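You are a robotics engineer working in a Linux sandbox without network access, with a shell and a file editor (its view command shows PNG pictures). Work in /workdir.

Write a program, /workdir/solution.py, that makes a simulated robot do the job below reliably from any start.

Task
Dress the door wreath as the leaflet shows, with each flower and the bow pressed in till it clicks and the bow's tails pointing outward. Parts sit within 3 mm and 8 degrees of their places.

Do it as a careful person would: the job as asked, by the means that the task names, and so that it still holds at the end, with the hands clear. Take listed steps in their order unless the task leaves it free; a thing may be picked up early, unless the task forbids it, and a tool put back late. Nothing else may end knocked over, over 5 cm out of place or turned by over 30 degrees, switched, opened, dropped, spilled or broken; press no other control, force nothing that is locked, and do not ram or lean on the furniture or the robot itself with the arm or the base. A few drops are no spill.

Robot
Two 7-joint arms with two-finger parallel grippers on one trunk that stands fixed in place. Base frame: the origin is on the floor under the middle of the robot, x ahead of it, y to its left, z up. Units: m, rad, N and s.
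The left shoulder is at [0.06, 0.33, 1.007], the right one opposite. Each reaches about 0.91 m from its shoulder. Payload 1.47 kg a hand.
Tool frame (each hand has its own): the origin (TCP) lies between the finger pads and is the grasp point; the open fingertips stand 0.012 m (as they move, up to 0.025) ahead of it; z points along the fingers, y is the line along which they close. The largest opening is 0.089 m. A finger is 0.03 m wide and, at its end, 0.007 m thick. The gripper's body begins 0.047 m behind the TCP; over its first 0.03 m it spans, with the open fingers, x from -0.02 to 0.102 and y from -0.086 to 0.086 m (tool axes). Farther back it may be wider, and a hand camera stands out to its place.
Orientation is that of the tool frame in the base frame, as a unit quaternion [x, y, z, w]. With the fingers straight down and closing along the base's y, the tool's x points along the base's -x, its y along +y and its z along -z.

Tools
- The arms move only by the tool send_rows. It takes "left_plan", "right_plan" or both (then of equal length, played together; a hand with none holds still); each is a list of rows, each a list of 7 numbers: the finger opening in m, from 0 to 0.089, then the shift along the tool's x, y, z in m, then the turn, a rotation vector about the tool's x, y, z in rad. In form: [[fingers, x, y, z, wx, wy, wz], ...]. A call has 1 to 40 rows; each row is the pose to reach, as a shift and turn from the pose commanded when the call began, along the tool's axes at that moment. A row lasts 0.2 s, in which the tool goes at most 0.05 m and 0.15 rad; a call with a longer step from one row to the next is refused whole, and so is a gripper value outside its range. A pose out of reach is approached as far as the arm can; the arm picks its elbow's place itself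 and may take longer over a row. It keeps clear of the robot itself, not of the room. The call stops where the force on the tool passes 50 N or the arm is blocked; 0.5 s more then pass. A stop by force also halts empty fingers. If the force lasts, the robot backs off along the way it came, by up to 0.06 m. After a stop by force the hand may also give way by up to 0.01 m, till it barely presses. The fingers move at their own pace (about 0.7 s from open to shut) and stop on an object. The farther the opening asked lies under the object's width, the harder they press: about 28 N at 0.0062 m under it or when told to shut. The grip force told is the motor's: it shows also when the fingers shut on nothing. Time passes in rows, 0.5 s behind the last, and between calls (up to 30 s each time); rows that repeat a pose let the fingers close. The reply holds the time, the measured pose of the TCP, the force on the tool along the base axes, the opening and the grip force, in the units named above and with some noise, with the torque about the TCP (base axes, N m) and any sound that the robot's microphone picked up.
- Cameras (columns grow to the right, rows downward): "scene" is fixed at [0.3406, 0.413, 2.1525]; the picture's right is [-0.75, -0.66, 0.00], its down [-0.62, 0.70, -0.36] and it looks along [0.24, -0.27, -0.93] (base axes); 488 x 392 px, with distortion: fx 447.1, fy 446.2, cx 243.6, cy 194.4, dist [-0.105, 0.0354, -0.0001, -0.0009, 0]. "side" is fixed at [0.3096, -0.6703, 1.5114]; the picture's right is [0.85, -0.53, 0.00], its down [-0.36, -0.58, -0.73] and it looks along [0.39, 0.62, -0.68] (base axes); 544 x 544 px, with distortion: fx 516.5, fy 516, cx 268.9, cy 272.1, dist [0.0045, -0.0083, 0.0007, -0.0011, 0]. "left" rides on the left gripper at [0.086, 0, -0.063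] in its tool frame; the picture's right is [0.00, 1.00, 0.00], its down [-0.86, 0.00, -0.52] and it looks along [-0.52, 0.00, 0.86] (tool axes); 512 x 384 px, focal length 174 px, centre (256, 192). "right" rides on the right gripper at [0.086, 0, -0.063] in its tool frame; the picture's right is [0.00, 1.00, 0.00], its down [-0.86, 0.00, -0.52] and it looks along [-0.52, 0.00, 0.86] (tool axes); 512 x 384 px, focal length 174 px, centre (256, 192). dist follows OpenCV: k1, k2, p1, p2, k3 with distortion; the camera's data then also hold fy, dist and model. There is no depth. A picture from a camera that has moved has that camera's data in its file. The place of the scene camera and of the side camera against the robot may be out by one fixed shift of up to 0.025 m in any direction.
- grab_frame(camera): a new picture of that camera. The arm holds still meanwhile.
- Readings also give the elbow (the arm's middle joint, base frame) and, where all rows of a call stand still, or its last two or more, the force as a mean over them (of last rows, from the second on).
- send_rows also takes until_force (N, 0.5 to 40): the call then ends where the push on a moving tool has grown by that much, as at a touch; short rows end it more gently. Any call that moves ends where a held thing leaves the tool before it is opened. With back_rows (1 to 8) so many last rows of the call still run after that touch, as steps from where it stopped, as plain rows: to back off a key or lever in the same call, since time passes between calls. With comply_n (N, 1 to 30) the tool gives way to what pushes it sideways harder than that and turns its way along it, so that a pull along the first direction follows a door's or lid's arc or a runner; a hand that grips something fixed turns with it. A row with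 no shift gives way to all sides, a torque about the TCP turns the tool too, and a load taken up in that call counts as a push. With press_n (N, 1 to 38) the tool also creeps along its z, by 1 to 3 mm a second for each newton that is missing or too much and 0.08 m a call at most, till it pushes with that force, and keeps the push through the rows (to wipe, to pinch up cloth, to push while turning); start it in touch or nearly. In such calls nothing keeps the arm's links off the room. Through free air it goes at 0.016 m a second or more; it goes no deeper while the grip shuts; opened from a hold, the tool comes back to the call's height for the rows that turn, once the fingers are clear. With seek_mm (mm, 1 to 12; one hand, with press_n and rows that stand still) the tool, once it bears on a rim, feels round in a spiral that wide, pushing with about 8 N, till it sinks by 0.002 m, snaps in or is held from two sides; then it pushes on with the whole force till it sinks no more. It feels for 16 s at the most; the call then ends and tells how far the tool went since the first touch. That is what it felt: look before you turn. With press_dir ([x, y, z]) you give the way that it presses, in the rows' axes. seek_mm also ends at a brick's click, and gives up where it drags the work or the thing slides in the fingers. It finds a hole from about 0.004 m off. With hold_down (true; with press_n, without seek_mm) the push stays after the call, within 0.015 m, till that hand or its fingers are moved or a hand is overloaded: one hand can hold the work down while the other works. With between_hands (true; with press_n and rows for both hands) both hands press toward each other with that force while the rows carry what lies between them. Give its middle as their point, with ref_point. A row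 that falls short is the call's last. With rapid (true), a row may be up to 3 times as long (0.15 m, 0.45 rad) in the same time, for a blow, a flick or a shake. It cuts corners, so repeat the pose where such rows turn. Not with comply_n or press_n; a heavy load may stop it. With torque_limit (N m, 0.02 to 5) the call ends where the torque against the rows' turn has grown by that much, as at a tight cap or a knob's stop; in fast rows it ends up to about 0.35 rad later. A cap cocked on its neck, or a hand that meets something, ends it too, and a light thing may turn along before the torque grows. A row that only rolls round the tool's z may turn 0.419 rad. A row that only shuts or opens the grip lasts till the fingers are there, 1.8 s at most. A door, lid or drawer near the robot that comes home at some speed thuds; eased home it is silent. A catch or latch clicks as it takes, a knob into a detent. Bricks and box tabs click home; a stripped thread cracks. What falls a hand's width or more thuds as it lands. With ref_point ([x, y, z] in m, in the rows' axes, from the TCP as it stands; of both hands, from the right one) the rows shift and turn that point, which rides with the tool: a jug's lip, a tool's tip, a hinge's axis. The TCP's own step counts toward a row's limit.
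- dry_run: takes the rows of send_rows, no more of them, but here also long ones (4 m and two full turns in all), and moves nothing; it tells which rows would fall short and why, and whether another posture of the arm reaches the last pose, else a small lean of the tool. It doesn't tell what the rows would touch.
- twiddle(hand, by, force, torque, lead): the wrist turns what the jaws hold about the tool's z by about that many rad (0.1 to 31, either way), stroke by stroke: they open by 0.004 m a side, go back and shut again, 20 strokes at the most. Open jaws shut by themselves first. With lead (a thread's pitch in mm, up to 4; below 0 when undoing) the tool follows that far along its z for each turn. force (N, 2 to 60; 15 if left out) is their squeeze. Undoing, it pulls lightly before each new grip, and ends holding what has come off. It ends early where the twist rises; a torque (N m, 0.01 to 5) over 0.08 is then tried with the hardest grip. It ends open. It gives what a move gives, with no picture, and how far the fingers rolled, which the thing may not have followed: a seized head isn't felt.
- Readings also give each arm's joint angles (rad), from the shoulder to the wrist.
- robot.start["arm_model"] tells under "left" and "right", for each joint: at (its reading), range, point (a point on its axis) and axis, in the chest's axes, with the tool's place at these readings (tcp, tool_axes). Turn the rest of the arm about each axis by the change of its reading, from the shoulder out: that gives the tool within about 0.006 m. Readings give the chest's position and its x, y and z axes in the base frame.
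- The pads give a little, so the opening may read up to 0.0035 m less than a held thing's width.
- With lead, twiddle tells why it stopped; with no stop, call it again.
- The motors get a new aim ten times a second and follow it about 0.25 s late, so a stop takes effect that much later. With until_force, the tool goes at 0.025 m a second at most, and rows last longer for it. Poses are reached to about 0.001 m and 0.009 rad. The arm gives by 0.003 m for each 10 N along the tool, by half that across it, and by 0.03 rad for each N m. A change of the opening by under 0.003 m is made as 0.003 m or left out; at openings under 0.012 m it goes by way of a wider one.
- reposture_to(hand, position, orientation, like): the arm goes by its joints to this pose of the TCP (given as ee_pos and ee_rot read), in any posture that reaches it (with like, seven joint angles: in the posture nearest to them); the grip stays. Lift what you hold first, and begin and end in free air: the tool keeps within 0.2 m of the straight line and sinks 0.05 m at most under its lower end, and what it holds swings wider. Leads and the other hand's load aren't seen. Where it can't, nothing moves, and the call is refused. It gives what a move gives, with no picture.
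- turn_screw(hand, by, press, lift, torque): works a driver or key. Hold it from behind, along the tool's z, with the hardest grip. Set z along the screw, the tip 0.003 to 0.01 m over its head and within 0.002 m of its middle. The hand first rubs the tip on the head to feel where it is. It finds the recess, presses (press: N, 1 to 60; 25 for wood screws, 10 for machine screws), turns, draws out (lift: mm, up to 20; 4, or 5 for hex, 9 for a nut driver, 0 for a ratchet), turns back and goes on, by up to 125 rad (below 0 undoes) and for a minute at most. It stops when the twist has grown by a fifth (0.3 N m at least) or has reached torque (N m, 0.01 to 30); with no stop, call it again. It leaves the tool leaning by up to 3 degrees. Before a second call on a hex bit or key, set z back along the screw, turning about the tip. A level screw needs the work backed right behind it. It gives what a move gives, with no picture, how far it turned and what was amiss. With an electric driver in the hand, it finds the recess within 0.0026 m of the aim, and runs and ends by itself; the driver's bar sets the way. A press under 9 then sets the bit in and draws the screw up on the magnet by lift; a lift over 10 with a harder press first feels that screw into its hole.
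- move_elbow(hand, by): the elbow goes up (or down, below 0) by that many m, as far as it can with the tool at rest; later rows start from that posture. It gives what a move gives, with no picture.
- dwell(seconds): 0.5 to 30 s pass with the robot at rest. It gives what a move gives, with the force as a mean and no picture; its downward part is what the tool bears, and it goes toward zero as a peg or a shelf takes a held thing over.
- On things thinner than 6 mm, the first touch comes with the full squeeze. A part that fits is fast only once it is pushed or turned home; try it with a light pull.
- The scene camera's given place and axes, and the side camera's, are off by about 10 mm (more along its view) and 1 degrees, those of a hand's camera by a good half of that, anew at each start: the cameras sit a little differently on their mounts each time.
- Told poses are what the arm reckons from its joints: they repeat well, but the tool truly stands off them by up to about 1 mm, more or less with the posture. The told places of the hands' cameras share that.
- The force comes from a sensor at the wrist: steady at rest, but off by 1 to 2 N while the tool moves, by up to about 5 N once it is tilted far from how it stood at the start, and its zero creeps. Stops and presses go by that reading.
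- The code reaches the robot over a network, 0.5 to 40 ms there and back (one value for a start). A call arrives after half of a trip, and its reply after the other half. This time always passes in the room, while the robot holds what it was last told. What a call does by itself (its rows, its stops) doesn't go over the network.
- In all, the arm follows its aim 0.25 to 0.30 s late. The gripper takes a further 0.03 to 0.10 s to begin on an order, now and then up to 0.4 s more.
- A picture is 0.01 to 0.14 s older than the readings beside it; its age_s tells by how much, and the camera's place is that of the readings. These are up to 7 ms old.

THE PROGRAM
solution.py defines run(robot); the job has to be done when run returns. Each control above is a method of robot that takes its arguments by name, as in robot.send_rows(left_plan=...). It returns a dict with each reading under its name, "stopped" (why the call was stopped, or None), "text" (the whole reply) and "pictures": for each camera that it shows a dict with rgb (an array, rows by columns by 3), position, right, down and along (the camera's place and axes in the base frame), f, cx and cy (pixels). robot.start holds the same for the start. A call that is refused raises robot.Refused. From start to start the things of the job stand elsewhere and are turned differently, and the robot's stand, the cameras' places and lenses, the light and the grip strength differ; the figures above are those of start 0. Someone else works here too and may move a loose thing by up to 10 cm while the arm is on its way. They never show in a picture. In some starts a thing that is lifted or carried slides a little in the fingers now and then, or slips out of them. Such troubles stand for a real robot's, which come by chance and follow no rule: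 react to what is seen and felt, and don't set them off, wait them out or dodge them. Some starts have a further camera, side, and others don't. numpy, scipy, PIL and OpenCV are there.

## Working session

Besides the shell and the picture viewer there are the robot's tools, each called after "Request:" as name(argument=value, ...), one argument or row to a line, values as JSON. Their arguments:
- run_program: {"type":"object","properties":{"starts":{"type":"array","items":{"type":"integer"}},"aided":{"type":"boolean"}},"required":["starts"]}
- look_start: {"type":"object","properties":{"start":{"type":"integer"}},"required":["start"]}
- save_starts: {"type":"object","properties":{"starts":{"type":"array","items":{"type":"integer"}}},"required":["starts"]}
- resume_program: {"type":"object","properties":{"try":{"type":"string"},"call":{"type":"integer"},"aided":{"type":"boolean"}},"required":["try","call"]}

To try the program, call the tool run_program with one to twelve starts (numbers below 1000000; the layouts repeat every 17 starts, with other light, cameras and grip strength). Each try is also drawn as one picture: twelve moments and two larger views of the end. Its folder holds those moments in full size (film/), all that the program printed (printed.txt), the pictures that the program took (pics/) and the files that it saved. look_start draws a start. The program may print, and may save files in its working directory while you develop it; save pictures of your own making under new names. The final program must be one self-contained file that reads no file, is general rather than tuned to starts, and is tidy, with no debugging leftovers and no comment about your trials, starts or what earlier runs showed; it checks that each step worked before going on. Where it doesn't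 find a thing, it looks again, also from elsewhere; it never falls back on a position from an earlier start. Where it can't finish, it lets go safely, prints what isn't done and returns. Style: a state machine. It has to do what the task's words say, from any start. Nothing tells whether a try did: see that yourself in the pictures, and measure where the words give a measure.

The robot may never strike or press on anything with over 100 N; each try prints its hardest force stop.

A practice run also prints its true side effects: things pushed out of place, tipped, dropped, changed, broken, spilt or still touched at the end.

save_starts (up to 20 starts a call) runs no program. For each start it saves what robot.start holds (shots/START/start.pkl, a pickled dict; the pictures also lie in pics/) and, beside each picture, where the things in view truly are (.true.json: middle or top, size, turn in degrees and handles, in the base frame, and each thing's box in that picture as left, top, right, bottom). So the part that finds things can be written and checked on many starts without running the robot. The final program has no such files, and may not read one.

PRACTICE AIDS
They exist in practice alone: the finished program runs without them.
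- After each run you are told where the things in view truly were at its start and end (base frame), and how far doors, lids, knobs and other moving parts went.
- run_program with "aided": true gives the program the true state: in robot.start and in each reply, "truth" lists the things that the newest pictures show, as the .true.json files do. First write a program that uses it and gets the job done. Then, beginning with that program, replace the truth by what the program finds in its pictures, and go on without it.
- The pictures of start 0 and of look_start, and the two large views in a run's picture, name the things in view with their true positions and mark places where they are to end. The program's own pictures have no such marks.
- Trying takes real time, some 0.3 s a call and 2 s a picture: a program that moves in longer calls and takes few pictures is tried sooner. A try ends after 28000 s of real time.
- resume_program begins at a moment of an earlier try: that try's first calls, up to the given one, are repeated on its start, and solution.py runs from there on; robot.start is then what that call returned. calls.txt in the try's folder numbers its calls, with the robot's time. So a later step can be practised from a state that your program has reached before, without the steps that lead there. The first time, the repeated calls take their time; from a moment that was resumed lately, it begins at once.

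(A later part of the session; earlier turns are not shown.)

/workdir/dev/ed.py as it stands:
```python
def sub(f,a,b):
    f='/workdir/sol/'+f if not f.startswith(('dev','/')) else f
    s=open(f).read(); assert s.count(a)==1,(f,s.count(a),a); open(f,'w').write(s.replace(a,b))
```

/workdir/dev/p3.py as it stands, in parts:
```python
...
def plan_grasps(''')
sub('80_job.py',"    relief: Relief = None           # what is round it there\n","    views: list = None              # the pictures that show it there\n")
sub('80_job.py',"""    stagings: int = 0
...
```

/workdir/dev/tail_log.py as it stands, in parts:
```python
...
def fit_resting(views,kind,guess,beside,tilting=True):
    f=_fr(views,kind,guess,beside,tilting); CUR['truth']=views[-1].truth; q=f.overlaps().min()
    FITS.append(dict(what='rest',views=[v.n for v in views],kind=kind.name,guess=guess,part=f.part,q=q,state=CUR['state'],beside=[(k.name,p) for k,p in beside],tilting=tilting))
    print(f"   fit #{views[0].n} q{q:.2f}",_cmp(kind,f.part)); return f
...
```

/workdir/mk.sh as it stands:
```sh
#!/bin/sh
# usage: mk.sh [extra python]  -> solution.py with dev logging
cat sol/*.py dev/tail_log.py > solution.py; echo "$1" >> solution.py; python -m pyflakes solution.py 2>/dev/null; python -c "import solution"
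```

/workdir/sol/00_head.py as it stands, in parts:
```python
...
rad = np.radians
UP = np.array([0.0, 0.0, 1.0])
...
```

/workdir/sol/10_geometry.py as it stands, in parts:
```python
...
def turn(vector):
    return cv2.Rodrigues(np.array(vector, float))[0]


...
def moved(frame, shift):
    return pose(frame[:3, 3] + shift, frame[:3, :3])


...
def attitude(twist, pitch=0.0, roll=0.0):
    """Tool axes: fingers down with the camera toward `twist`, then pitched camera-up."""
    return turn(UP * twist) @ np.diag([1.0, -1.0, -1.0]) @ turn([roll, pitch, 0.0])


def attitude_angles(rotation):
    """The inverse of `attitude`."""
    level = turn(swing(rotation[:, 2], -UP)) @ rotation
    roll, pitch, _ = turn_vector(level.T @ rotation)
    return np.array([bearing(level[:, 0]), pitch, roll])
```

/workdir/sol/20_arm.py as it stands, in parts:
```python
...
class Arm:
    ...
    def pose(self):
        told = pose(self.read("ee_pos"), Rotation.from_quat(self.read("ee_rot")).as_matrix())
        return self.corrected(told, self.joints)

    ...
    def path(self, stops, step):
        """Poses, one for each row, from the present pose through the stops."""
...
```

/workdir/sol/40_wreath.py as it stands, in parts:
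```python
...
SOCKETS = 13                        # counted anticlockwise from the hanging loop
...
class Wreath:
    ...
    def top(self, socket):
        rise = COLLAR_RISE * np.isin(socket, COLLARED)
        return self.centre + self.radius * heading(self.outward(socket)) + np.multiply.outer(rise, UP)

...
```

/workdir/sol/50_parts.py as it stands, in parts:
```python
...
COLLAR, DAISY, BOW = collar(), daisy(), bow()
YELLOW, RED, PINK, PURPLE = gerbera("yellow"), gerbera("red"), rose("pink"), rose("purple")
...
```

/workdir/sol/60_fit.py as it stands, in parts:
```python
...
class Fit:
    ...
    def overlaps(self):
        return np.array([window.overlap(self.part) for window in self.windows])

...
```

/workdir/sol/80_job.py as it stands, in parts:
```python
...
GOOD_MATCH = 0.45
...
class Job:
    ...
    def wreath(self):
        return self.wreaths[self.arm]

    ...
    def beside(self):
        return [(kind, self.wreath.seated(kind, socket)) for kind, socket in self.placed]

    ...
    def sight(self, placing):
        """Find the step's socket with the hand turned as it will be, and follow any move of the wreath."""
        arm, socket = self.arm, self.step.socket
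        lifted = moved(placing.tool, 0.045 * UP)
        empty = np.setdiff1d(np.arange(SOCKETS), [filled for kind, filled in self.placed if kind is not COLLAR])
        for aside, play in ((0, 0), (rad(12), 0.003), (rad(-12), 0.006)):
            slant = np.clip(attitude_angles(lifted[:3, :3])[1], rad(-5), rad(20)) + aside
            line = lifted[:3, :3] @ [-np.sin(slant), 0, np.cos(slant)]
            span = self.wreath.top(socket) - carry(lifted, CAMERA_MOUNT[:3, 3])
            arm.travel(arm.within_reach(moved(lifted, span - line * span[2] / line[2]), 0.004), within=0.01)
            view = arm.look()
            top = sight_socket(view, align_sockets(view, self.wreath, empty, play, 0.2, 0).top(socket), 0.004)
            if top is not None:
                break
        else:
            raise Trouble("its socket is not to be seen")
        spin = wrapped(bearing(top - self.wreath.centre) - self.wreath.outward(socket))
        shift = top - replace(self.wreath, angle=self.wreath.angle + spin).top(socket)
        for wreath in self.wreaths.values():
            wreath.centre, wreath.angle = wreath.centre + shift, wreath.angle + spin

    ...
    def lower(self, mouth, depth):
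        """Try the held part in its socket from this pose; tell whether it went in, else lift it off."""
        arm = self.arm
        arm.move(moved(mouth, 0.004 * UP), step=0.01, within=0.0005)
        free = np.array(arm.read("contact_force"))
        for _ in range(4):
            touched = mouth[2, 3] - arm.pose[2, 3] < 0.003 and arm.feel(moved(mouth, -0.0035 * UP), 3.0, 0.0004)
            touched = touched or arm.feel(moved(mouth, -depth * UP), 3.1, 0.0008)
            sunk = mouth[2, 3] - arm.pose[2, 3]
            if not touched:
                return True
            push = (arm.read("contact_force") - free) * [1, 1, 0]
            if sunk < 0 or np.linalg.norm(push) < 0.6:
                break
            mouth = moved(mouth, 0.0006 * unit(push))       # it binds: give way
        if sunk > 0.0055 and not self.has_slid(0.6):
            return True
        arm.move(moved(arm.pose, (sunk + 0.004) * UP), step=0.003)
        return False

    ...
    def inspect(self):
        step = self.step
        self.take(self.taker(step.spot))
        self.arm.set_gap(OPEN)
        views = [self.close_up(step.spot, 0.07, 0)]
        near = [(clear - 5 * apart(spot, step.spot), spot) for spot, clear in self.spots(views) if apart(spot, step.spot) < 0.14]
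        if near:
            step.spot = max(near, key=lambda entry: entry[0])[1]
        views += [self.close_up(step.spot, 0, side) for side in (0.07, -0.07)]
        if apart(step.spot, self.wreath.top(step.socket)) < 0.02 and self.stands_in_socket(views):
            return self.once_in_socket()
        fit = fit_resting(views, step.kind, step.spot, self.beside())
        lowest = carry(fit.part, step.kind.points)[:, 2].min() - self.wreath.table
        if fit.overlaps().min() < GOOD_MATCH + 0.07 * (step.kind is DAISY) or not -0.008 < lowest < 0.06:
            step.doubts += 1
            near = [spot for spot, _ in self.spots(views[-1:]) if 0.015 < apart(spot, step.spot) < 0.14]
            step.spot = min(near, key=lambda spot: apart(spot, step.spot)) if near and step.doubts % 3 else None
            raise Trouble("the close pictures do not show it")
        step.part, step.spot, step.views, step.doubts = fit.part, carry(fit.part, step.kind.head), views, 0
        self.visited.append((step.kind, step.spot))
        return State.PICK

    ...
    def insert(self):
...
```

```bash
cd /workdir && cp -r sol sol_ctx7 && cat dev/ed.py && python - <<'EOF'
import sys; sys.path.insert(0,'dev')
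from ed import sub
sub('80_job.py','''        lifted = moved(placing.tool, 0.045 * UP)
        empty = np.setdiff1d(np.arange(SOCKETS), [filled for kind, filled in self.placed if kind is not COLLAR])
        for aside, play in ((0, 0), (rad(12), 0.003), (rad(-12), 0.006)):
            slant = np.clip(attitude_angles(lifted[:3, :3])[1], rad(-5), rad(20)) + aside
            line = lifted[:3, :3] @ [-np.sin(slant), 0, np.cos(slant)]
''','''        lifted = moved(placing.tool, 0.045 * UP)
        twist, pitch, _ = attitude_angles(lifted[:3, :3])
        slant = np.clip(pitch, rad(-5), rad(20))
        if self.wreath.top(socket)[0] < self.wreath.centre[0] - 0.05:       # keep the part back from the table's edge
            lifted, slant = pose(lifted[:3, 3], attitude(twist)), rad(20)
        empty = np.setdiff1d(np.arange(SOCKETS), [filled for kind, filled in self.placed if kind is not COLLAR])
        for aside, play in ((0, 0), (rad(-12), 0.003), (rad(12), 0.006)):
            line = lifted[:3, :3] @ turn([0, -slant - aside, 0]) @ UP
''')
sub('80_job.py','''        fit = fit_resting(views, step.kind, step.spot, self.beside())
        lowest''','''        fit = fit_resting(views, step.kind, step.spot, self.beside())
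        if fit.overlaps().min() < GOOD_MATCH and step.kind in (RED, PINK):      # it may lie on a like-coloured flower
            unlike = [(kind, part) for kind, part in self.beside() if kind in (step.kind, COLLAR)]
            fit = max(fit, fit_resting(views, step.kind, step.spot, unlike), key=lambda fit: fit.overlaps().min())
        lowest''')
sub('80_job.py','3.1, 0.0008','3.0, 0.0008')
EOF
cat dev/stats.py; cat dev/brief.py; python -c "
import numpy as np, cv2
print(cv2.Rodrigues(np.array([0,-0.3,0.]))[0]@[0,0,1])"
```

```text
def sub(f,a,b):
    f='/workdir/sol/'+f if not f.startswith(('dev','/')) else f
    s=open(f).read(); assert s.count(a)==1,(f,s.count(a),a); open(f,'w').write(s.replace(a,b))
import sys,re,glob,collections,numpy as np
for p in sys.argv[1:]:
    H=collections.defaultdict(list); T=collections.defaultdict(list); S=collections.defaultdict(list); TR=collections.Counter()
    for f in sorted(glob.glob(f'/workdir/runs/{p}*/printed.txt')):
        kind=None; taps=None
        for l in open(f):
            x=l.strip()
            if '==' in x: kind=x.split('== ')[1].split()[-2]; sock=int(x.split()[-1])
            elif x.startswith('held'):
                q=eval(re.search(r'q(\[.*?\])',x)[1]); m=re.search(r'err \[(.*?)\] true tilt (\d+)',x); tl=int(re.search(r'\] tilt (\d+)',x)[1])
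                H[kind].append(q+([float(v) for v in m[1].split()]+[tl-int(m[2])] if m else [np.nan]*4))
            elif x.startswith('socket'): taps=0; S['near' if 4<=sock<=8 else 'far'].append([float(v) for v in re.search(r'moved \[(.*?)\]',x)[1].split()][:2])
            elif x.startswith('feel 3.0 True') and taps is not None: taps+=1
            elif re.match(r'\[\d+\] (check|recover)',x) and taps is not None: T[kind].append(taps); taps=None
            elif x and not l.startswith((' ','[','.','real','The')) and 'DROP' not in x: TR[re.sub(r'(left|right) ','',x.split(', ',1)[-1])[:60]]+=1
    print('#',p)
    for k,v in H.items():
        v=np.array(v); t=np.array(T[k]); print(f"{k:8}",len(v),'q',v[:,:3].mean(0).round(2),'min',v[:,:3].min(0),'sd',np.nanstd(v[:,3:],0).round(1),'taps',np.bincount(t).tolist())
    print({k:np.std(v,0).round(2).tolist() for k,v in S.items()}); print(dict(TR))
import sys,re,glob
# one line per part
for p in sys.argv[1:]:
  for f in sorted(glob.glob(f'/workdir/runs/{p}*/printed.txt')):
    print('#',f.split('/')[-2]); out=''
    for l in open(f):
        l=l.rstrip(); x=l.strip()
        if not x: continue
        if '==' in l: print(out); out=l.replace('== ','')+': '
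        elif x.startswith('fit'): m=re.search(r'q(\S+).*?tilt (\d+)',x); out+=f"f{m[1][1:]}"+(f"t{m[2]}" if m[2]!='0' else '')+(' y'+x.split('yawerr ')[1] if 'yawerr' in x else '')+' '
        elif x.startswith('held'): q=eval(re.search(r'q(\[.*?\])',x)[1]); out+=f"h{min(q):.2f} ".replace('0.','.')
        elif x.startswith(('feel 1.5','feel 3.0')): out+='x' if 'True' in x else '-'
        elif x.startswith(('feel 2.5','feel 3.1')): out+='X' if 'True' in x else 'o '
        elif x.startswith('like'): out+='L'+x[6:8]+x[8]+' '
        elif re.match(r'feel \d\d? ',x): out+='p'+x.split()[1]+' '
        elif x.startswith('unwind'): out+='U '
        elif x.startswith('feel 2.0'): out+='T ' if 'True' in x else ''
        elif x.startswith('grip'): out+=f"g{float(x.split()[-1]):.0f} "
        elif x.startswith('reposture'): out+='R ' if 'True' in x else 'R! '
        elif 'heard' in x: out+=x.split('heard:')[1].strip()[:8]+' '
        elif x.startswith('STOP'): out+='<'+x[5:60]+'> '
        elif re.match(r'\[\d+\] (stage|align|review)',x): out+=x.split()[1].upper()+' '
        elif not l.startswith(' '): out+='{'+(l.split(', ',1)[-1] if not l.startswith('Not') else l)[:48]+'} '
    print(out[:700])
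[-0.29552021  0.          0.95533649]
```

```bash
cd /workdir && ./mk.sh "VERBOSE=False" && tail -3 solution.py
```

```text
    print('real',round(time.time()-t0),'pictures',len(LOG))
    pickle.dump(dict(model={a.side:a.model for a in j.arms},jerr={a.side:a.joint_errors for a in j.arms},log=LOG,fits=FITS,cal={a.side:(a.mount,a.told_offset,j.wreaths[a].centre,j.wreaths[a].angle,j.wreaths[a].radius) for a in j.arms if a in j.wreaths}),open('log.pkl','wb'))
VERBOSE=False
```

Request:
run_program(
  starts=[49,50,51,52,53,54,55,56,57,58],
)

```text
start 49: the program ran to its end; ended at 1657 s after 1244 calls; force stops 0; side effects: none; picture: runs/028_start49/film.png
truly, at the start (base frame, m): leaf collar middle [0.865, 0.27, 0.745], turned -37.0 degrees; leaf collar middle [0.741, 0.259, 0.745], turned -86.0 degrees; leaf collar middle [0.745, -0.215, 0.745], turned -26.0 degrees; leaf collar middle [0.739, -0.318, 0.745], turned 4.0 degrees; blue ribbon bow middle [0.737, -0.517, 0.759], turned -169.0 degrees; purple paper rose middle [0.507, -0.274, 0.752], turned 73.0 degrees; red paper gerbera middle [0.646, 0.454, 0.758], turned 105.0 degrees; white paper daisy middle [0.748, 0.419, 0.758], turned -47.0 degrees; pink paper rose middle [0.836, -0.417, 0.752], turned -172.0 degrees; yellow paper gerbera middle [0.56, -0.372, 0.762], turned -90.0 degrees; white paper daisy middle [0.507, 0.192, 0.753], turned -78.0 degrees; white paper daisy middle [0.577, -0.489, 0.758], turned 131.0 degrees; yellow paper gerbera middle [0.636, 0.372, 0.762], turned -90.0 degrees; pink paper rose middle [0.49, 0.266, 0.752], turned -160.0 degrees; white paper daisy middle [0.56, -0.228, 0.762], turned -90.0 degrees; red paper gerbera middle [0.636, -0.3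, 0.762], turned -90.0 degrees
truly, at the end (base frame, m): leaf collar middle [0.769, 0.081, 0.766], turned 33.0 degrees; leaf collar middle [0.611, 0.099, 0.766], turned -96.0 degrees; leaf collar middle [0.612, -0.098, 0.766], turned -16.0 degrees; leaf collar middle [0.77, -0.078, 0.766], turned 18.0 degrees; blue ribbon bow middle [0.548, 0.0, 0.767], turned -90.0 degrees; purple paper rose middle [0.574, -0.055, 0.77], turned 158.0 degrees; red paper gerbera middle [0.611, 0.099, 0.77], turned 70.0 degrees; white paper daisy middle [0.796, 0.03, 0.766], turned -102.0 degrees; pink paper rose middle [0.723, -0.111, 0.77], turned -154.0 degrees; yellow paper gerbera middle [0.77, -0.078, 0.77], turned -61.0 degrees; white paper daisy middle [0.665, 0.12, 0.766], turned -101.0 degrees; white paper daisy middle [0.666, -0.118, 0.766], turned 165.0 degrees; yellow paper gerbera middle [0.769, 0.081, 0.77], turned -118.0 degrees; pink paper rose middle [0.722, 0.113, 0.77], turned 89.0 degrees; white paper daisy middle [0.796, -0.027, 0.766], turned -75.0 degrees; red paper gerbera middle [0.612, -0.098, 0.77], turned -75.0 degrees
eel 3.0 False [-10 -12  -2] left [ 0.1  0.2 -0.2] dF [0.  0.2 0.1] 
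  [1515] check l
   fit #223 q0.92 at [0.665 0.12  0.767] tilt 0
  [1521] press l
    [1528] heard: snap
   feel 8 True [-19   0   0] left [ 0.8 -0.2 19.4] dF [-0.1  0.4  0.8] 
[1530] == bow 6
  [1530] inspect l
   fit #225 q0.91 at [ 0.736 -0.518  0.76 ] tilt 0
  [1542] pick r
   feel 2.0 False [11  5  0] left [ 0.1 -0.1 -0.9] dF [-0.2 -0.1  0.1] 
   grip True w0.015 asked 0.0145 gap 0.0172 f 5.2
  [1556] measure r
   held #229 q[0.82, 0.85, 0.76] foot moved [0.3 0.4 7.4] turned [1. 1. 0.] at [ 0.644 -0.043  0.872] tilt 21
  [1574] insert r
   socket [0.5602 0.0001 0.7671] moved [ 0.2 -0.2  0. ] [0.6801 0.0004 0.7671] 0.002
   like 0.28
bow, insert: it has slid in the fingers on the way
  [1580] recover r
  [1582] measure r
   held #234 q[0.85, 0.85, 0.77] foot moved [ 0.  -0.2 -0.1] turned [ 0. -0.  0.] at [ 0.648 -0.046  0.878] tilt 22
  [1604] insert r
   socket [0.5602 0.0001 0.7671] moved [ 0. -0.  0.] [0.6801 0.0004 0.7671] 0.002
   like 0.44
   feel 3.0 False [90  4 -1] left [-0.1 -0.1 -0.6] dF [0.8 0.  0.1] 
   feel 3.0 False [90  4 -1] left [ 0.4 -0.1  0.2] dF [ 1.6 -0.7  0.6] 
  [1625] check r
   fit #239 q0.88 at [ 0.548 -0.     0.769] tilt 0
  [1632] press r
    [1642] heard: snap
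   feel 17 True [0 0 0] left [ 1.1  0.2 19. ] dF [-0.2 -0.1  0.9] 
  [1643] check r
   fit #241 q0.88 at [ 0.548 -0.     0.768] tilt 0
  [1650] review r
  [1654] finish r
The wreath is dressed.
.                                                                                                                                                                                                                                                                                                                                                                                                                                                                                                                                                                                                                                                                                                                                                                                                                                                                                                                                                                                                                                        
real 2000 pictures 244

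start 50: the program ran to its end; ended at 1584 s after 1186 calls; force stops 0; side effects: none; picture: runs/028_start50/film.png
truly, at the start (base frame, m): leaf collar middle [0.891, 0.399, 0.745], turned -107.0 degrees; leaf collar middle [0.818, 0.284, 0.745], turned 103.0 degrees; leaf collar middle [0.745, -0.165, 0.745], turned -26.0 degrees; leaf collar middle [0.741, -0.272, 0.745], turned 9.0 degrees; blue ribbon bow middle [0.609, -0.436, 0.759], turned -152.0 degrees; purple paper rose middle [0.529, -0.426, 0.752], turned -104.0 degrees; red paper gerbera middle [0.533, 0.371, 0.758], turned -61.0 degrees; white paper daisy middle [0.627, 0.513, 0.758], turned 85.0 degrees; pink paper rose middle [0.848, -0.212, 0.752], turned -92.0 degrees; yellow paper gerbera middle [0.564, -0.309, 0.762], turned -89.0 degrees; white paper daisy middle [0.58, 0.273, 0.762], turned -88.0 degrees; white paper daisy middle [0.761, -0.474, 0.758], turned 47.0 degrees; yellow paper gerbera middle [0.652, 0.419, 0.762], turned -88.0 degrees; pink paper rose middle [0.529, 0.501, 0.752], turned -171.0 degrees; white paper daisy middle [0.509, -0.215, 0.758], turned 74.0 degrees; red paper gerbera middle [0.643, -0.355, 0.758], turned 127.0 degrees
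truly, at the end (base frame, m): leaf collar middle [0.611, 0.149, 0.766], turned -127.0 degrees; leaf collar middle [0.769, 0.13, 0.766], turned 97.0 degrees; leaf collar middle [0.612, -0.049, 0.766], turned -14.0 degrees; leaf collar middle [0.77, -0.028, 0.766], turned 28.0 degrees; blue ribbon bow middle [0.547, 0.049, 0.767], turned -89.0 degrees; purple paper rose middle [0.574, -0.006, 0.77], turned 173.0 degrees; red paper gerbera middle [0.611, 0.149, 0.77], turned -85.0 degrees; white paper daisy middle [0.664, 0.169, 0.766], turned 52.0 degrees; pink paper rose middle [0.723, -0.062, 0.77], turned -146.0 degrees; yellow paper gerbera middle [0.77, -0.029, 0.77], turned -60.0 degrees; white paper daisy middle [0.796, 0.08, 0.766], turned -113.0 degrees; white paper daisy middle [0.666, -0.069, 0.766], turned 69.0 degrees; yellow paper gerbera middle [0.769, 0.131, 0.77], turned -116.0 degrees; pink paper rose middle [0.721, 0.163, 0.77], turned 157.0 degrees; white paper daisy middle [0.796, 0.023, 0.766], turned 100.0 degrees; red paper gerbera middle [0.612, -0.049, 0.77], turned -130.0 degrees
 feel 3.0 False [-15  -1   0] left [-0.2 -0.   0. ] dF [-0.3 -0.4  0.4] 
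  [1441] check l
   fit #219 q0.93 at [0.665 0.17  0.768] tilt 0
  [1446] press l
    [1454] heard: snap
   feel 8 True [-15   0   0] left [-0.3 -0.2 19. ] dF [-0.3 -0.2  0.5] 
[1456] == bow 6
  [1456] inspect l
   fit #221 q0.92 at [ 0.609 -0.436  0.759] tilt 0
  [1467] pick r
   feel 2.0 False [28  0  0] left [ 0.1 -0.1 -0.1] dF [ 0.4 -0.1  0.3] 
   grip True w0.015 asked 0.0145 gap 0.0168 f 7.0
  [1481] measure r
   held #225 q[0.8, 0.78, 0.8] foot moved [ 0.6 -0.5  0.2] turned [ 4.  0. -0.] at [ 0.645 -0.046  0.878] tilt 20
  [1501] insert r
   socket [0.5602 0.0505 0.7666] moved [ 1.1 -0.6  0. ] [0.6803 0.0508 0.7666] 0.002
   like 0.20
bow, insert: it has slid in the fingers on the way
  [1507] recover r
  [1509] measure r
   held #230 q[0.86, 0.79, 0.79] foot moved [ 0.2  0.4 -0.4] turned [-1. -0.  0.] at [ 0.648 -0.046  0.876] tilt 20
  [1530] insert r
   socket [0.56   0.0505 0.7666] moved [-0.2 -0.1  0. ] [0.6801 0.0508 0.7666] 0.003
   like 0.32
   feel 3.0 False [91  0 -3] left [ 0.3  0.3 -0.1] dF [0.4 0.1 0.8] 
   feel 3.0 False [91  0 -3] left [ 0.4 -0.7  0.3] dF [0.9 0.2 0.7] 
  [1552] check r
   fit #235 q0.91 at [0.547 0.05  0.769] tilt 0
  [1558] press r
    [1568] heard: snap
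   feel 17 True [0 0 0] left [ 0.2  0.2 19.3] dF [0.3 0.  0.2] 
  [1570] check r
   fit #237 q0.90 at [0.547 0.049 0.768] tilt 0
  [1576] review r
  [1580] finish r
The wreath is dressed.
.                                                                                                                                                                                                                                                                                                                                                                                                                                                                                                                                                                                                                                                                                                                                                                                                                                                                                                                                                                                                                                        
real 1859 pictures 240

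start 51: the program ran to its end; ended at 1530 s after 1152 calls; force stops 0; side effects: none; picture: runs/028_start51/film.png
truly, at the start (base frame, m): leaf collar middle [0.744, 0.395, 0.745], turned -174.0 degrees; leaf collar middle [0.805, 0.279, 0.745], turned 67.0 degrees; leaf collar middle [0.745, -0.165, 0.745], turned -26.0 degrees; leaf collar middle [0.745, -0.265, 0.745], turned 4.0 degrees; blue ribbon bow middle [0.857, -0.39, 0.759], turned -55.0 degrees; purple paper rose middle [0.495, -0.254, 0.752], turned -128.0 degrees; red paper gerbera middle [0.653, 0.537, 0.758], turned 166.0 degrees; white paper daisy middle [0.636, 0.35, 0.762], turned -90.0 degrees; pink paper rose middle [0.636, -0.322, 0.766], turned -90.0 degrees; yellow paper gerbera middle [0.688, -0.474, 0.758], turned -115.0 degrees; white paper daisy middle [0.512, 0.248, 0.758], turned 43.0 degrees; white paper daisy middle [0.636, -0.178, 0.762], turned -90.0 degrees; yellow paper gerbera middle [0.86, 0.48, 0.758], turned 69.0 degrees; pink paper rose middle [0.591, 0.24, 0.766], turned 72.0 degrees; white paper daisy middle [0.517, -0.145, 0.758], turned 72.0 degrees; red paper gerbera middle [0.556, -0.376, 0.758], turned -77.0 degrees
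truly, at the end (base frame, m): leaf collar middle [0.613, 0.151, 0.766], turned 168.0 degrees; leaf collar middle [0.771, 0.129, 0.766], turned 54.0 degrees; leaf collar middle [0.611, -0.047, 0.766], turned -14.0 degrees; leaf collar middle [0.769, -0.03, 0.766], turned 19.0 degrees; blue ribbon bow middle [0.548, 0.052, 0.767], turned -89.0 degrees; purple paper rose middle [0.573, -0.003, 0.77], turned -169.0 degrees; red paper gerbera middle [0.613, 0.151, 0.77], turned 131.0 degrees; white paper daisy middle [0.667, 0.17, 0.766], turned -104.0 degrees; pink paper rose middle [0.721, -0.061, 0.77], turned -68.0 degrees; yellow paper gerbera middle [0.769, -0.029, 0.77], turned -78.0 degrees; white paper daisy middle [0.797, 0.079, 0.766], turned -4.0 degrees; white paper daisy middle [0.796, 0.021, 0.766], turned -83.0 degrees; yellow paper gerbera middle [0.771, 0.13, 0.77], turned 37.0 degrees; pink paper rose middle [0.724, 0.163, 0.77], turned 68.0 degrees; white paper daisy middle [0.664, -0.068, 0.766], turned 105.0 degrees; red paper gerbera middle [0.611, -0.047, 0.77], turned -111.0 degrees
0.0516 0.7671] 0.0
   like 0.85
   feel 3.0 False [-11   0   0] left [-0.1 -0.3 -0.1] dF [0.3 0.3 0.2] 
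   feel 3.0 False [-11   0   0] left [ 0.1 -0.3  0.5] dF [-0.1 -0.4 -0.1] 
  [1388] check l
   fit #213 q0.92 at [0.666 0.171 0.768] tilt 0
  [1393] press l
    [1401] heard: snap
   feel 8 True [-15   0   0] left [ 0.5  0.2 18.6] dF [ 0.  -0.4  0.3] 
[1402] == bow 6
  [1402] inspect l
   fit #215 q0.93 at [ 0.857 -0.391  0.759] tilt 0
  [1415] pick r
   feel 2.0 False [35 35  0] left [-0.   0.5  0.7] dF [-0.1  0.1  0.1] 
   grip True w0.0595 asked 0.0559 gap 0.0587 f 10.2
  [1430] measure r
   held #219 q[0.91, 0.73, 0.85] foot moved [-1.3 -0.5 -1. ] turned [ 1. -2.  1.] at [ 0.636 -0.039  0.881] tilt 24
  [1449] insert r
   socket [0.5602 0.0517 0.7668] moved [0.1 0.4 0. ] [0.6804 0.0511 0.7668] -0.004
   like 0.51
   feel 3.0 False [70 37 -1] left [-0.3 -0.3  1.2] dF [ 0.  -0.5 -0.1] 
   feel 3.0 False [70 37 -1] left [ 0.  -0.3  0.1] dF [-0.1  0.   1. ] 
  [1471] check r
   fit #224 q0.90 at [0.556 0.04  0.77 ] tilt 0
  [1477] align r
   feel 2.0 False [-20   0   0] left [-0.1  0.7 -0.4] dF [0.  0.  0.1] 
   grip True w0.015 asked 0.0145 gap 0.0173 f 8.2
  [1495] check r
   fit #227 q0.91 at [0.548 0.052 0.77 ] tilt 0
  [1505] press r
    [1514] heard: snap
   feel 17 True [0 0 0] left [ 0.2  0.7 19.2] dF [-0.2 -0.3  0.2] 
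  [1515] check r
   fit #229 q0.91 at [0.548 0.052 0.768] tilt 0
  [1522] review r
  [1526] finish r
The wreath is dressed.
.                                                                                                                                                                                                                                                                                                                                                                                                                                                                                                                                                                                                                                                                                                                                                                                                                                                                                                                                                                                                                                        
real 1737 pictures 232

start 52: the program ran to its end; ended at 1595 s after 1162 calls; force stops 0; side effects: none; picture: runs/028_start52/film.png
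truly, at the start (base frame, m): leaf collar middle [0.745, 0.469, 0.745], turned -179.0 degrees; leaf collar middle [0.778, 0.373, 0.745], turned -3.0 degrees; leaf collar middle [0.745, -0.065, 0.745], turned -25.0 degrees; leaf collar middle [0.729, -0.169, 0.745], turned -3.0 degrees; blue ribbon bow middle [0.621, -0.383, 0.759], turned 25.0 degrees; purple paper rose middle [0.541, -0.341, 0.752], turned 38.0 degrees; red paper gerbera middle [0.668, 0.639, 0.758], turned 76.0 degrees; white paper daisy middle [0.835, 0.475, 0.758], turned -58.0 degrees; pink paper rose middle [0.857, -0.099, 0.752], turned -63.0 degrees; yellow paper gerbera middle [0.544, -0.211, 0.762], turned -91.0 degrees; white paper daisy middle [0.631, 0.327, 0.753], turned 104.0 degrees; white paper daisy middle [0.621, -0.068, 0.762], turned -91.0 degrees; yellow paper gerbera middle [0.636, 0.522, 0.762], turned -90.0 degrees; pink paper rose middle [0.576, 0.326, 0.752], turned 5.0 degrees; white paper daisy middle [0.545, -0.067, 0.762], turned -91.0 degrees; red paper gerbera middle [0.621, -0.14, 0.762], turned -91.0 degrees
truly, at the end (base frame, m): leaf collar middle [0.612, 0.249, 0.766], turned 161.0 degrees; leaf collar middle [0.769, 0.231, 0.766], turned -9.0 degrees; leaf collar middle [0.77, 0.071, 0.766], turned -11.0 degrees; leaf collar middle [0.612, 0.052, 0.766], turned 15.0 degrees; blue ribbon bow middle [0.548, 0.151, 0.767], turned -92.0 degrees; purple paper rose middle [0.574, 0.095, 0.77], turned 89.0 degrees; red paper gerbera middle [0.612, 0.25, 0.77], turned 41.0 degrees; white paper daisy middle [0.665, 0.27, 0.766], turned -82.0 degrees; pink paper rose middle [0.723, 0.039, 0.77], turned -124.0 degrees; yellow paper gerbera middle [0.77, 0.072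, 0.77], turned -110.0 degrees; white paper daisy middle [0.797, 0.18, 0.766], turned 131.0 degrees; white paper daisy middle [0.797, 0.123, 0.766], turned -84.0 degrees; yellow paper gerbera middle [0.77, 0.231, 0.77], turned -118.0 degrees; pink paper rose middle [0.722, 0.264, 0.77], turned 114.0 degrees; white paper daisy middle [0.666, 0.032, 0.766], turned -106.0 degrees; red paper gerbera middle [0.612, 0.052, 0.77], turned -74.0 degrees
 [1438] measure l
   held #208 q[0.93, 0.77, 0.8] foot moved [ 6.  -0.2  1.7] turned [ 0. 10. -0.] at [0.64  0.168 0.872] tilt 12
  [1455] insert l
   socket [0.665  0.2697 0.7667] moved [ 0.6 -0.6  0. ] [0.6793 0.1505 0.7667] -0.002
   like 0.74
   feel 3.0 False [ 7 20  1] left [-0.1  0.3 -0.1] dF [-0.4 -1.5  0.5] 
   feel 3.0 False [ 7 20  1] left [-0.3 -0.1 -0.1] dF [0.3 1.4 0.3] 
  [1476] check l
   fit #213 q0.89 at [0.665 0.27  0.768] tilt 0
  [1482] press l
    [1490] heard: snap
   feel 8 True [-6  0  0] left [ 0.6 -0.5 19.3] dF [0.  0.1 0.8] 
[1492] == bow 6
  [1492] inspect l
   fit #215 q0.88 at [ 0.62  -0.383  0.759] tilt 0
  [1503] pick r
   feel 2.0 False [25  0  0] left [-0.3  0.4 -0.5] dF [ 0.   0.  -0.2] 
   grip True w0.015 asked 0.0145 gap 0.0168 f 8.7
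  [1517] measure r
   held #219 q[0.74, 0.78, 0.82] foot moved [ 0.1  0.9 -0.2] turned [-4. -0.  0.] at [ 0.633 -0.051  0.877] tilt 21
  [1536] insert r
   socket [0.5597 0.1506 0.7663] moved [0.1 0.  0. ] [0.6798 0.1505 0.7663] -0.001
   like 0.69
   feel 3.0 False [-93   0   4] left [-0.5  0.7 -0. ] dF [-0.1  0.1  0. ] 
   feel 3.0 False [-93   0   4] left [0.7 0.3 0.8] dF [-0.3  0.2  1.3] 
  [1559] check r
   fit #224 q0.90 at [0.548 0.151 0.769] tilt 0
  [1568] press r
    [1579] heard: snap
   feel 17 True [0 0 0] left [ 0.8  0.  19.6] dF [-0.1 -0.3  0.6] 
  [1580] check r
   fit #226 q0.91 at [0.548 0.151 0.767] tilt 0
  [1587] review r
  [1591] finish r
The wreath is dressed.
.                                                                                                                                                                                                                                                                                                                                                                                                                                                                                                                                                                                                                                                                                                                                                                                                                                                                                                                                                                                                                                        
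real 1885 pictures 229

start 53: the program ran to its end; ended at 1572 s after 1170 calls; force stops 0; side effects: none; picture: runs/028_start53/film.png
truly, at the start (base frame, m): leaf collar middle [0.784, 0.291, 0.745], turned -16.0 degrees; leaf collar middle [0.829, 0.166, 0.745], turned -166.0 degrees; leaf collar middle [0.738, -0.265, 0.745], turned -21.0 degrees; leaf collar middle [0.736, -0.373, 0.745], turned 7.0 degrees; blue ribbon bow middle [0.82, -0.552, 0.759], turned 68.0 degrees; purple paper rose middle [0.616, -0.563, 0.752], turned 143.0 degrees; red paper gerbera middle [0.507, 0.286, 0.758], turned -104.0 degrees; white paper daisy middle [0.636, 0.25, 0.762], turned -90.0 degrees; pink paper rose middle [0.864, -0.267, 0.752], turned 20.0 degrees; yellow paper gerbera middle [0.56, -0.422, 0.762], turned -90.0 degrees; white paper daisy middle [0.658, 0.14, 0.762], turned -31.0 degrees; white paper daisy middle [0.518, -0.234, 0.758], turned 94.0 degrees; yellow paper gerbera middle [0.661, 0.367, 0.758], turned 14.0 degrees; pink paper rose middle [0.641, 0.435, 0.752], turned -5.0 degrees; white paper daisy middle [0.548, -0.53, 0.758], turned -26.0 degrees; red paper gerbera middle [0.636, -0.35, 0.762], turned -90.0 degrees
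truly, at the end (base frame, m): leaf collar middle [0.613, 0.05, 0.766], turned -36.0 degrees; leaf collar middle [0.771, 0.03, 0.766], turned -172.0 degrees; leaf collar middle [0.61, -0.147, 0.766], turned -7.0 degrees; leaf collar middle [0.769, -0.13, 0.766], turned 27.0 degrees; blue ribbon bow middle [0.548, -0.047, 0.767], turned -92.0 degrees; purple paper rose middle [0.573, -0.103, 0.77], turned 172.0 degrees; red paper gerbera middle [0.613, 0.051, 0.77], turned -138.0 degrees; white paper daisy middle [0.797, -0.022, 0.766], turned -126.0 degrees; pink paper rose middle [0.721, -0.162, 0.77], turned 69.0 degrees; yellow paper gerbera middle [0.769, -0.13, 0.77], turned -61.0 degrees; white paper daisy middle [0.667, 0.07, 0.766], turned 69.0 degrees; white paper daisy middle [0.796, -0.079, 0.766], turned 140.0 degrees; yellow paper gerbera middle [0.771, 0.029, 0.77], turned -51.0 degrees; pink paper rose middle [0.724, 0.063, 0.77], turned 101.0 degrees; white paper daisy middle [0.664, -0.168, 0.766], turned 9.0 degrees; red paper gerbera middle [0.61, -0.147, 0.77], turned -65.0 degrees
 [-0.3 -0.3  0.1] 
  [1430] check l
   fit #213 q0.87 at [0.667 0.07  0.768] tilt 0
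  [1436] press l
    [1444] heard: snap
   feel 8 True [-23   0   0] left [ 0.5 -0.1 19. ] dF [0.1 0.3 0.9] 
[1445] == bow 6
  [1445] inspect l
   fit #215 q0.90 at [ 0.82  -0.551  0.759] tilt 0
  [1458] pick r
   feel 2.0 False [-22  20   0] left [ 0.7  0.4 -0.6] dF [-0.1  0.1  0.2] 
   grip True w0.0595 asked 0.0559 gap 0.059 f 7.7
  [1472] measure r
   held #219 q[0.91, 0.79, 0.8] foot moved [ 0.5  0.3 -0.1] turned [-0.  0. -0.] at [ 0.64  -0.074  0.872] tilt 22
  [1490] insert r
   socket [ 0.5598 -0.047   0.7665] moved [0.9 0.  0. ] [ 0.6799 -0.0491  0.7665] -0.017
   like 0.44
   feel 3.0 True [58 20  0] left [ 0.1 -0.5  3.1] dF [ 1.  -0.6  0.6] 
   feel 3.0 True [58 20  0] left [-0.  -0.2  2.2] dF [ 0.7 -0.2 -1.6] 
   feel 3.0 False [58 20  0] left [-0.2  0.4  2.1] dF [ 0.6 -0.7  1.8] 
   feel 3.0 False [58 20  0] left [-0.2  0.1 -0.2] dF [-2.3  1.1  1.2] 
  [1513] check r
   fit #224 q0.90 at [ 0.566 -0.036  0.769] tilt 0
  [1519] align r
   feel 2.0 False [-31   0   0] left [ 0.5 -0.6  0.1] dF [ 0.4 -0.1  0. ] 
   grip True w0.015 asked 0.0145 gap 0.0173 f 6.5
  [1541] check r
   fit #227 q0.90 at [ 0.547 -0.047  0.769] tilt 0
  [1548] press r
    [1557] heard: snap
   feel 17 True [-1  0  0] left [ 1.1  0.5 19.5] dF [-0.2 -0.3  0.4] 
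  [1558] check r
   fit #229 q0.90 at [ 0.548 -0.047  0.768] tilt 0
  [1565] review r
  [1569] finish r
The wreath is dressed.
.                                                                                                                                                                                                                                                                                                                                                                                                                                                                                                                                                                                                                                                                                                                                                                                                                                                                                                                                                                                                                                        
real 1953 pictures 232

start 54: the program ran to its end; ended at 1585 s after 1187 calls; force stops 0; side effects: none; picture: runs/028_start54/film.png
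truly, at the start (base frame, m): leaf collar middle [0.754, 0.376, 0.745], turned -174.0 degrees; leaf collar middle [0.761, 0.262, 0.745], turned 67.0 degrees; leaf collar middle [0.761, -0.181, 0.745], turned 116.0 degrees; leaf collar middle [0.852, -0.369, 0.745], turned 165.0 degrees; blue ribbon bow middle [0.604, -0.447, 0.759], turned -44.0 degrees; purple paper rose middle [0.53, -0.413, 0.752], turned -11.0 degrees; red paper gerbera middle [0.56, 0.422, 0.762], turned -90.0 degrees; white paper daisy middle [0.751, 0.525, 0.758], turned 95.0 degrees; pink paper rose middle [0.835, -0.286, 0.752], turned -138.0 degrees; yellow paper gerbera middle [0.566, -0.293, 0.762], turned -89.0 degrees; white paper daisy middle [0.507, 0.273, 0.758], turned 2.0 degrees; white paper daisy middle [0.815, -0.479, 0.758], turned 79.0 degrees; yellow paper gerbera middle [0.636, 0.422, 0.762], turned -90.0 degrees; pink paper rose middle [0.602, 0.522, 0.752], turned -3.0 degrees; white paper daisy middle [0.529, -0.194, 0.762], turned -108.0 degrees; red paper gerbera middle [0.642, -0.22, 0.762], turned -89.0 degrees
truly, at the end (base frame, m): leaf collar middle [0.613, 0.151, 0.766], turned 158.0 degrees; leaf collar middle [0.77, 0.13, 0.766], turned 54.0 degrees; leaf collar middle [0.769, -0.03, 0.766], turned 134.0 degrees; leaf collar middle [0.611, -0.047, 0.766], turned -168.0 degrees; blue ribbon bow middle [0.548, 0.053, 0.767], turned -92.0 degrees; purple paper rose middle [0.573, -0.003, 0.77], turned 88.0 degrees; red paper gerbera middle [0.613, 0.151, 0.77], turned -117.0 degrees; white paper daisy middle [0.667, 0.17, 0.766], turned 60.0 degrees; pink paper rose middle [0.722, -0.061, 0.77], turned -166.0 degrees; yellow paper gerbera middle [0.769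, -0.029, 0.77], turned -62.0 degrees; white paper daisy middle [0.797, 0.079, 0.766], turned -35.0 degrees; white paper daisy middle [0.664, -0.068, 0.766], turned 101.0 degrees; yellow paper gerbera middle [0.771, 0.13, 0.77], turned -121.0 degrees; pink paper rose middle [0.724, 0.163, 0.77], turned 91.0 degrees; white paper daisy middle [0.796, 0.021, 0.766], turned 145.0 degrees; red paper gerbera middle [0.611, -0.047, 0.77], turned -77.0 degrees
3 0.171  0.7667] moved [-0.   0.6  0. ] [0.6796 0.0516 0.7667] -0.01
   like 0.83
   feel 3.0 False [-18   5  -5] left [ 0.  -0.7  0. ] dF [ 0.6 -0.4  0.4] 
   feel 3.0 False [-18   5  -5] left [ 0.2 -0.4  0.1] dF [-0.2 -0.2  0.1] 
  [1453] check l
   fit #216 q0.89 at [0.666 0.171 0.768] tilt 0
  [1459] press l
    [1466] heard: snap
   feel 8 True [-15   0   0] left [-0.1 -0.2 19.4] dF [ 0.1 -0.1  0.5] 
[1467] == bow 6
  [1467] inspect l
   fit #218 q0.90 at [ 0.604 -0.448  0.76 ] tilt 0
  [1478] pick r
bow, pick: it is no longer where it was seen
  [1485] recover r
  [1487] inspect r
   fit #222 q0.85 at [ 0.689 -0.415  0.755] tilt 45
  [1496] pick r
   feel 2.0 False [-19  45   0] left [ 0.3 -0.1 -0.3] dF [0.2 0.  0.1] 
   grip True w0.015 asked 0.0145 gap 0.0167 f 4.9
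  [1509] measure r
   held #226 q[0.75, 0.8, 0.89] foot moved [0.9 1.1 0.5] turned [-3.  1. -0.] at [ 0.631 -0.051  0.876] tilt 19
  [1527] insert r
   socket [0.56   0.0519 0.7672] moved [ 0.1 -0.6  0. ] [0.68   0.0514 0.7672] -0.004
   like 0.77
   feel 3.0 False [-91  -1   4] left [-0.5 -0.4  0.6] dF [-0.3  0.4  0.1] 
   feel 3.0 False [-91  -1   4] left [0.2 0.2 0.2] dF [ 1.2 -0.5  0.9] 
  [1550] check r
   fit #231 q0.90 at [0.548 0.053 0.77 ] tilt 0
  [1559] press r
    [1569] heard: snap
   feel 17 True [0 0 0] left [ 0.5  1.1 19.1] dF [-0.1 -0.1  0.1] 
  [1570] check r
   fit #233 q0.90 at [0.548 0.053 0.768] tilt 0
  [1577] review r
  [1581] finish r
The wreath is dressed.
.                                                                                                                                                                                                                                                                                                                                                                                                                                                                                                                                                                                                                                                                                                                                                                                                                                                                                                                                                                                                                                        
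real 1939 pictures 236

start 55: the program ran to its end; ended at 1584 s after 1197 calls; force stops 0; side effects: none; picture: runs/028_start55/film.png
truly, at the start (base frame, m): leaf collar middle [0.866, 0.327, 0.745], turned -91.0 degrees; leaf collar middle [0.829, 0.203, 0.745], turned 164.0 degrees; leaf collar middle [0.745, -0.265, 0.745], turned -26.0 degrees; leaf collar middle [0.73, -0.371, 0.745], turned -2.0 degrees; blue ribbon bow middle [0.857, -0.492, 0.759], turned -119.0 degrees; purple paper rose middle [0.881, -0.326, 0.752], turned 79.0 degrees; red paper gerbera middle [0.673, 0.309, 0.762], turned 2.0 degrees; white paper daisy middle [0.5, 0.157, 0.758], turned -40.0 degrees; pink paper rose middle [0.701, -0.534, 0.752], turned -96.0 degrees; yellow paper gerbera middle [0.549, -0.469, 0.758], turned -144.0 degrees; white paper daisy middle [0.528, 0.417, 0.758], turned -5.0 degrees; white paper daisy middle [0.636, -0.278, 0.762], turned -90.0 degrees; yellow paper gerbera middle [0.613, 0.414, 0.758], turned 45.0 degrees; pink paper rose middle [0.709, 0.193, 0.752], turned 73.0 degrees; white paper daisy middle [0.509, -0.378, 0.758], turned 168.0 degrees; red paper gerbera middle [0.515, -0.252, 0.758], turned 43.0 degrees
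truly, at the end (base frame, m): leaf collar middle [0.613, 0.05, 0.766], turned -118.0 degrees; leaf collar middle [0.771, 0.03, 0.766], turned 147.0 degrees; leaf collar middle [0.612, -0.148, 0.766], turned -17.0 degrees; leaf collar middle [0.769, -0.129, 0.766], turned 18.0 degrees; blue ribbon bow middle [0.548, -0.048, 0.767], turned -91.0 degrees; purple paper rose middle [0.574, -0.105, 0.77], turned 53.0 degrees; red paper gerbera middle [0.613, 0.05, 0.77], turned 48.0 degrees; white paper daisy middle [0.797, -0.021, 0.766], turned -72.0 degrees; pink paper rose middle [0.722, -0.162, 0.77], turned -172.0 degrees; yellow paper gerbera middle [0.77, -0.129, 0.77], turned 174.0 degrees; white paper daisy middle [0.666, 0.07, 0.766], turned -37.0 degrees; white paper daisy middle [0.797, -0.079, 0.766], turned -64.0 degrees; yellow paper gerbera middle [0.771, 0.03, 0.77], turned 6.0 degrees; pink paper rose middle [0.723, 0.063, 0.77], turned 173.0 degrees; white paper daisy middle [0.665, -0.168, 0.766], turned 171.0 degrees; red paper gerbera middle [0.612, -0.148, 0.77], turned 67.0 degrees
.008
   like 0.58
   feel 3.0 False [-13   0   0] left [-0.4 -0.1  0.4] dF [-0.1 -0.3  0.1] 
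   feel 3.0 False [-13   0   0] left [ 0.   0.2 -0.2] dF [0.3 0.  0. ] 
  [1448] check l
   fit #218 q0.87 at [0.666 0.07  0.768] tilt 0
  [1454] press l
    [1461] heard: snap
   feel 8 True [-23   0   0] left [ 0.4  0.6 18.7] dF [0.1 0.1 1.1] 
[1462] == bow 6
  [1462] inspect l
   fit #220 q0.92 at [ 0.857 -0.492  0.759] tilt 0
  [1475] pick r
   feel 2.0 False [-29  30   0] left [ 0.5  0.4 -0. ] dF [-0.1 -0.2 -0.4] 
   grip True w0.0595 asked 0.0559 gap 0.0589 f 9.8
  [1490] measure r
   held #224 q[0.91, 0.61, 0.78] foot moved [-1.7 -0.1 -0.4] turned [ 0. -1.  0.] at [ 0.636 -0.058  0.88 ] tilt 23
  [1507] insert r
   socket [ 0.56   -0.0486  0.7668] moved [0.3 0.3 0. ] [ 0.68   -0.0495  0.7668] -0.008
   like 0.44
   feel 3.0 False [60 32  0] left [-0.5 -0.1  1.2] dF [-0.8  0.7  1.7] 
   feel 3.0 False [60 32  0] left [ 0.1 -0.5 -0.3] dF [-0.1 -0.8 -1.1] 
  [1528] check r
   fit #229 q0.90 at [ 0.555 -0.06   0.769] tilt 0
  [1533] align r
   feel 2.0 False [-31   0   0] left [-0.4 -0.2  0. ] dF [-0.1  0.   0.3] 
   grip True w0.015 asked 0.0145 gap 0.0172 f 7.9
  [1551] check r
   fit #232 q0.88 at [ 0.549 -0.048  0.769] tilt 0
  [1560] press r
    [1570] heard: snap
   feel 17 True [0 0 0] left [ 0.1  0.2 19.1] dF [0.  0.1 0.8] 
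  [1571] check r
   fit #234 q0.88 at [ 0.549 -0.049  0.768] tilt 0
  [1577] review r
  [1581] finish r
The wreath is dressed.
.                                                                                                                                                                                                                                                                                                                                                                                                                                                                                                                                                                                                                                                                                                                                                                                                                                                                                                                                                                                                                                        
real 1916 pictures 237

start 56: the program ran to its end; ended at 1544 s after 1148 calls; force stops 0; side effects: none; picture: runs/028_start56/film.png
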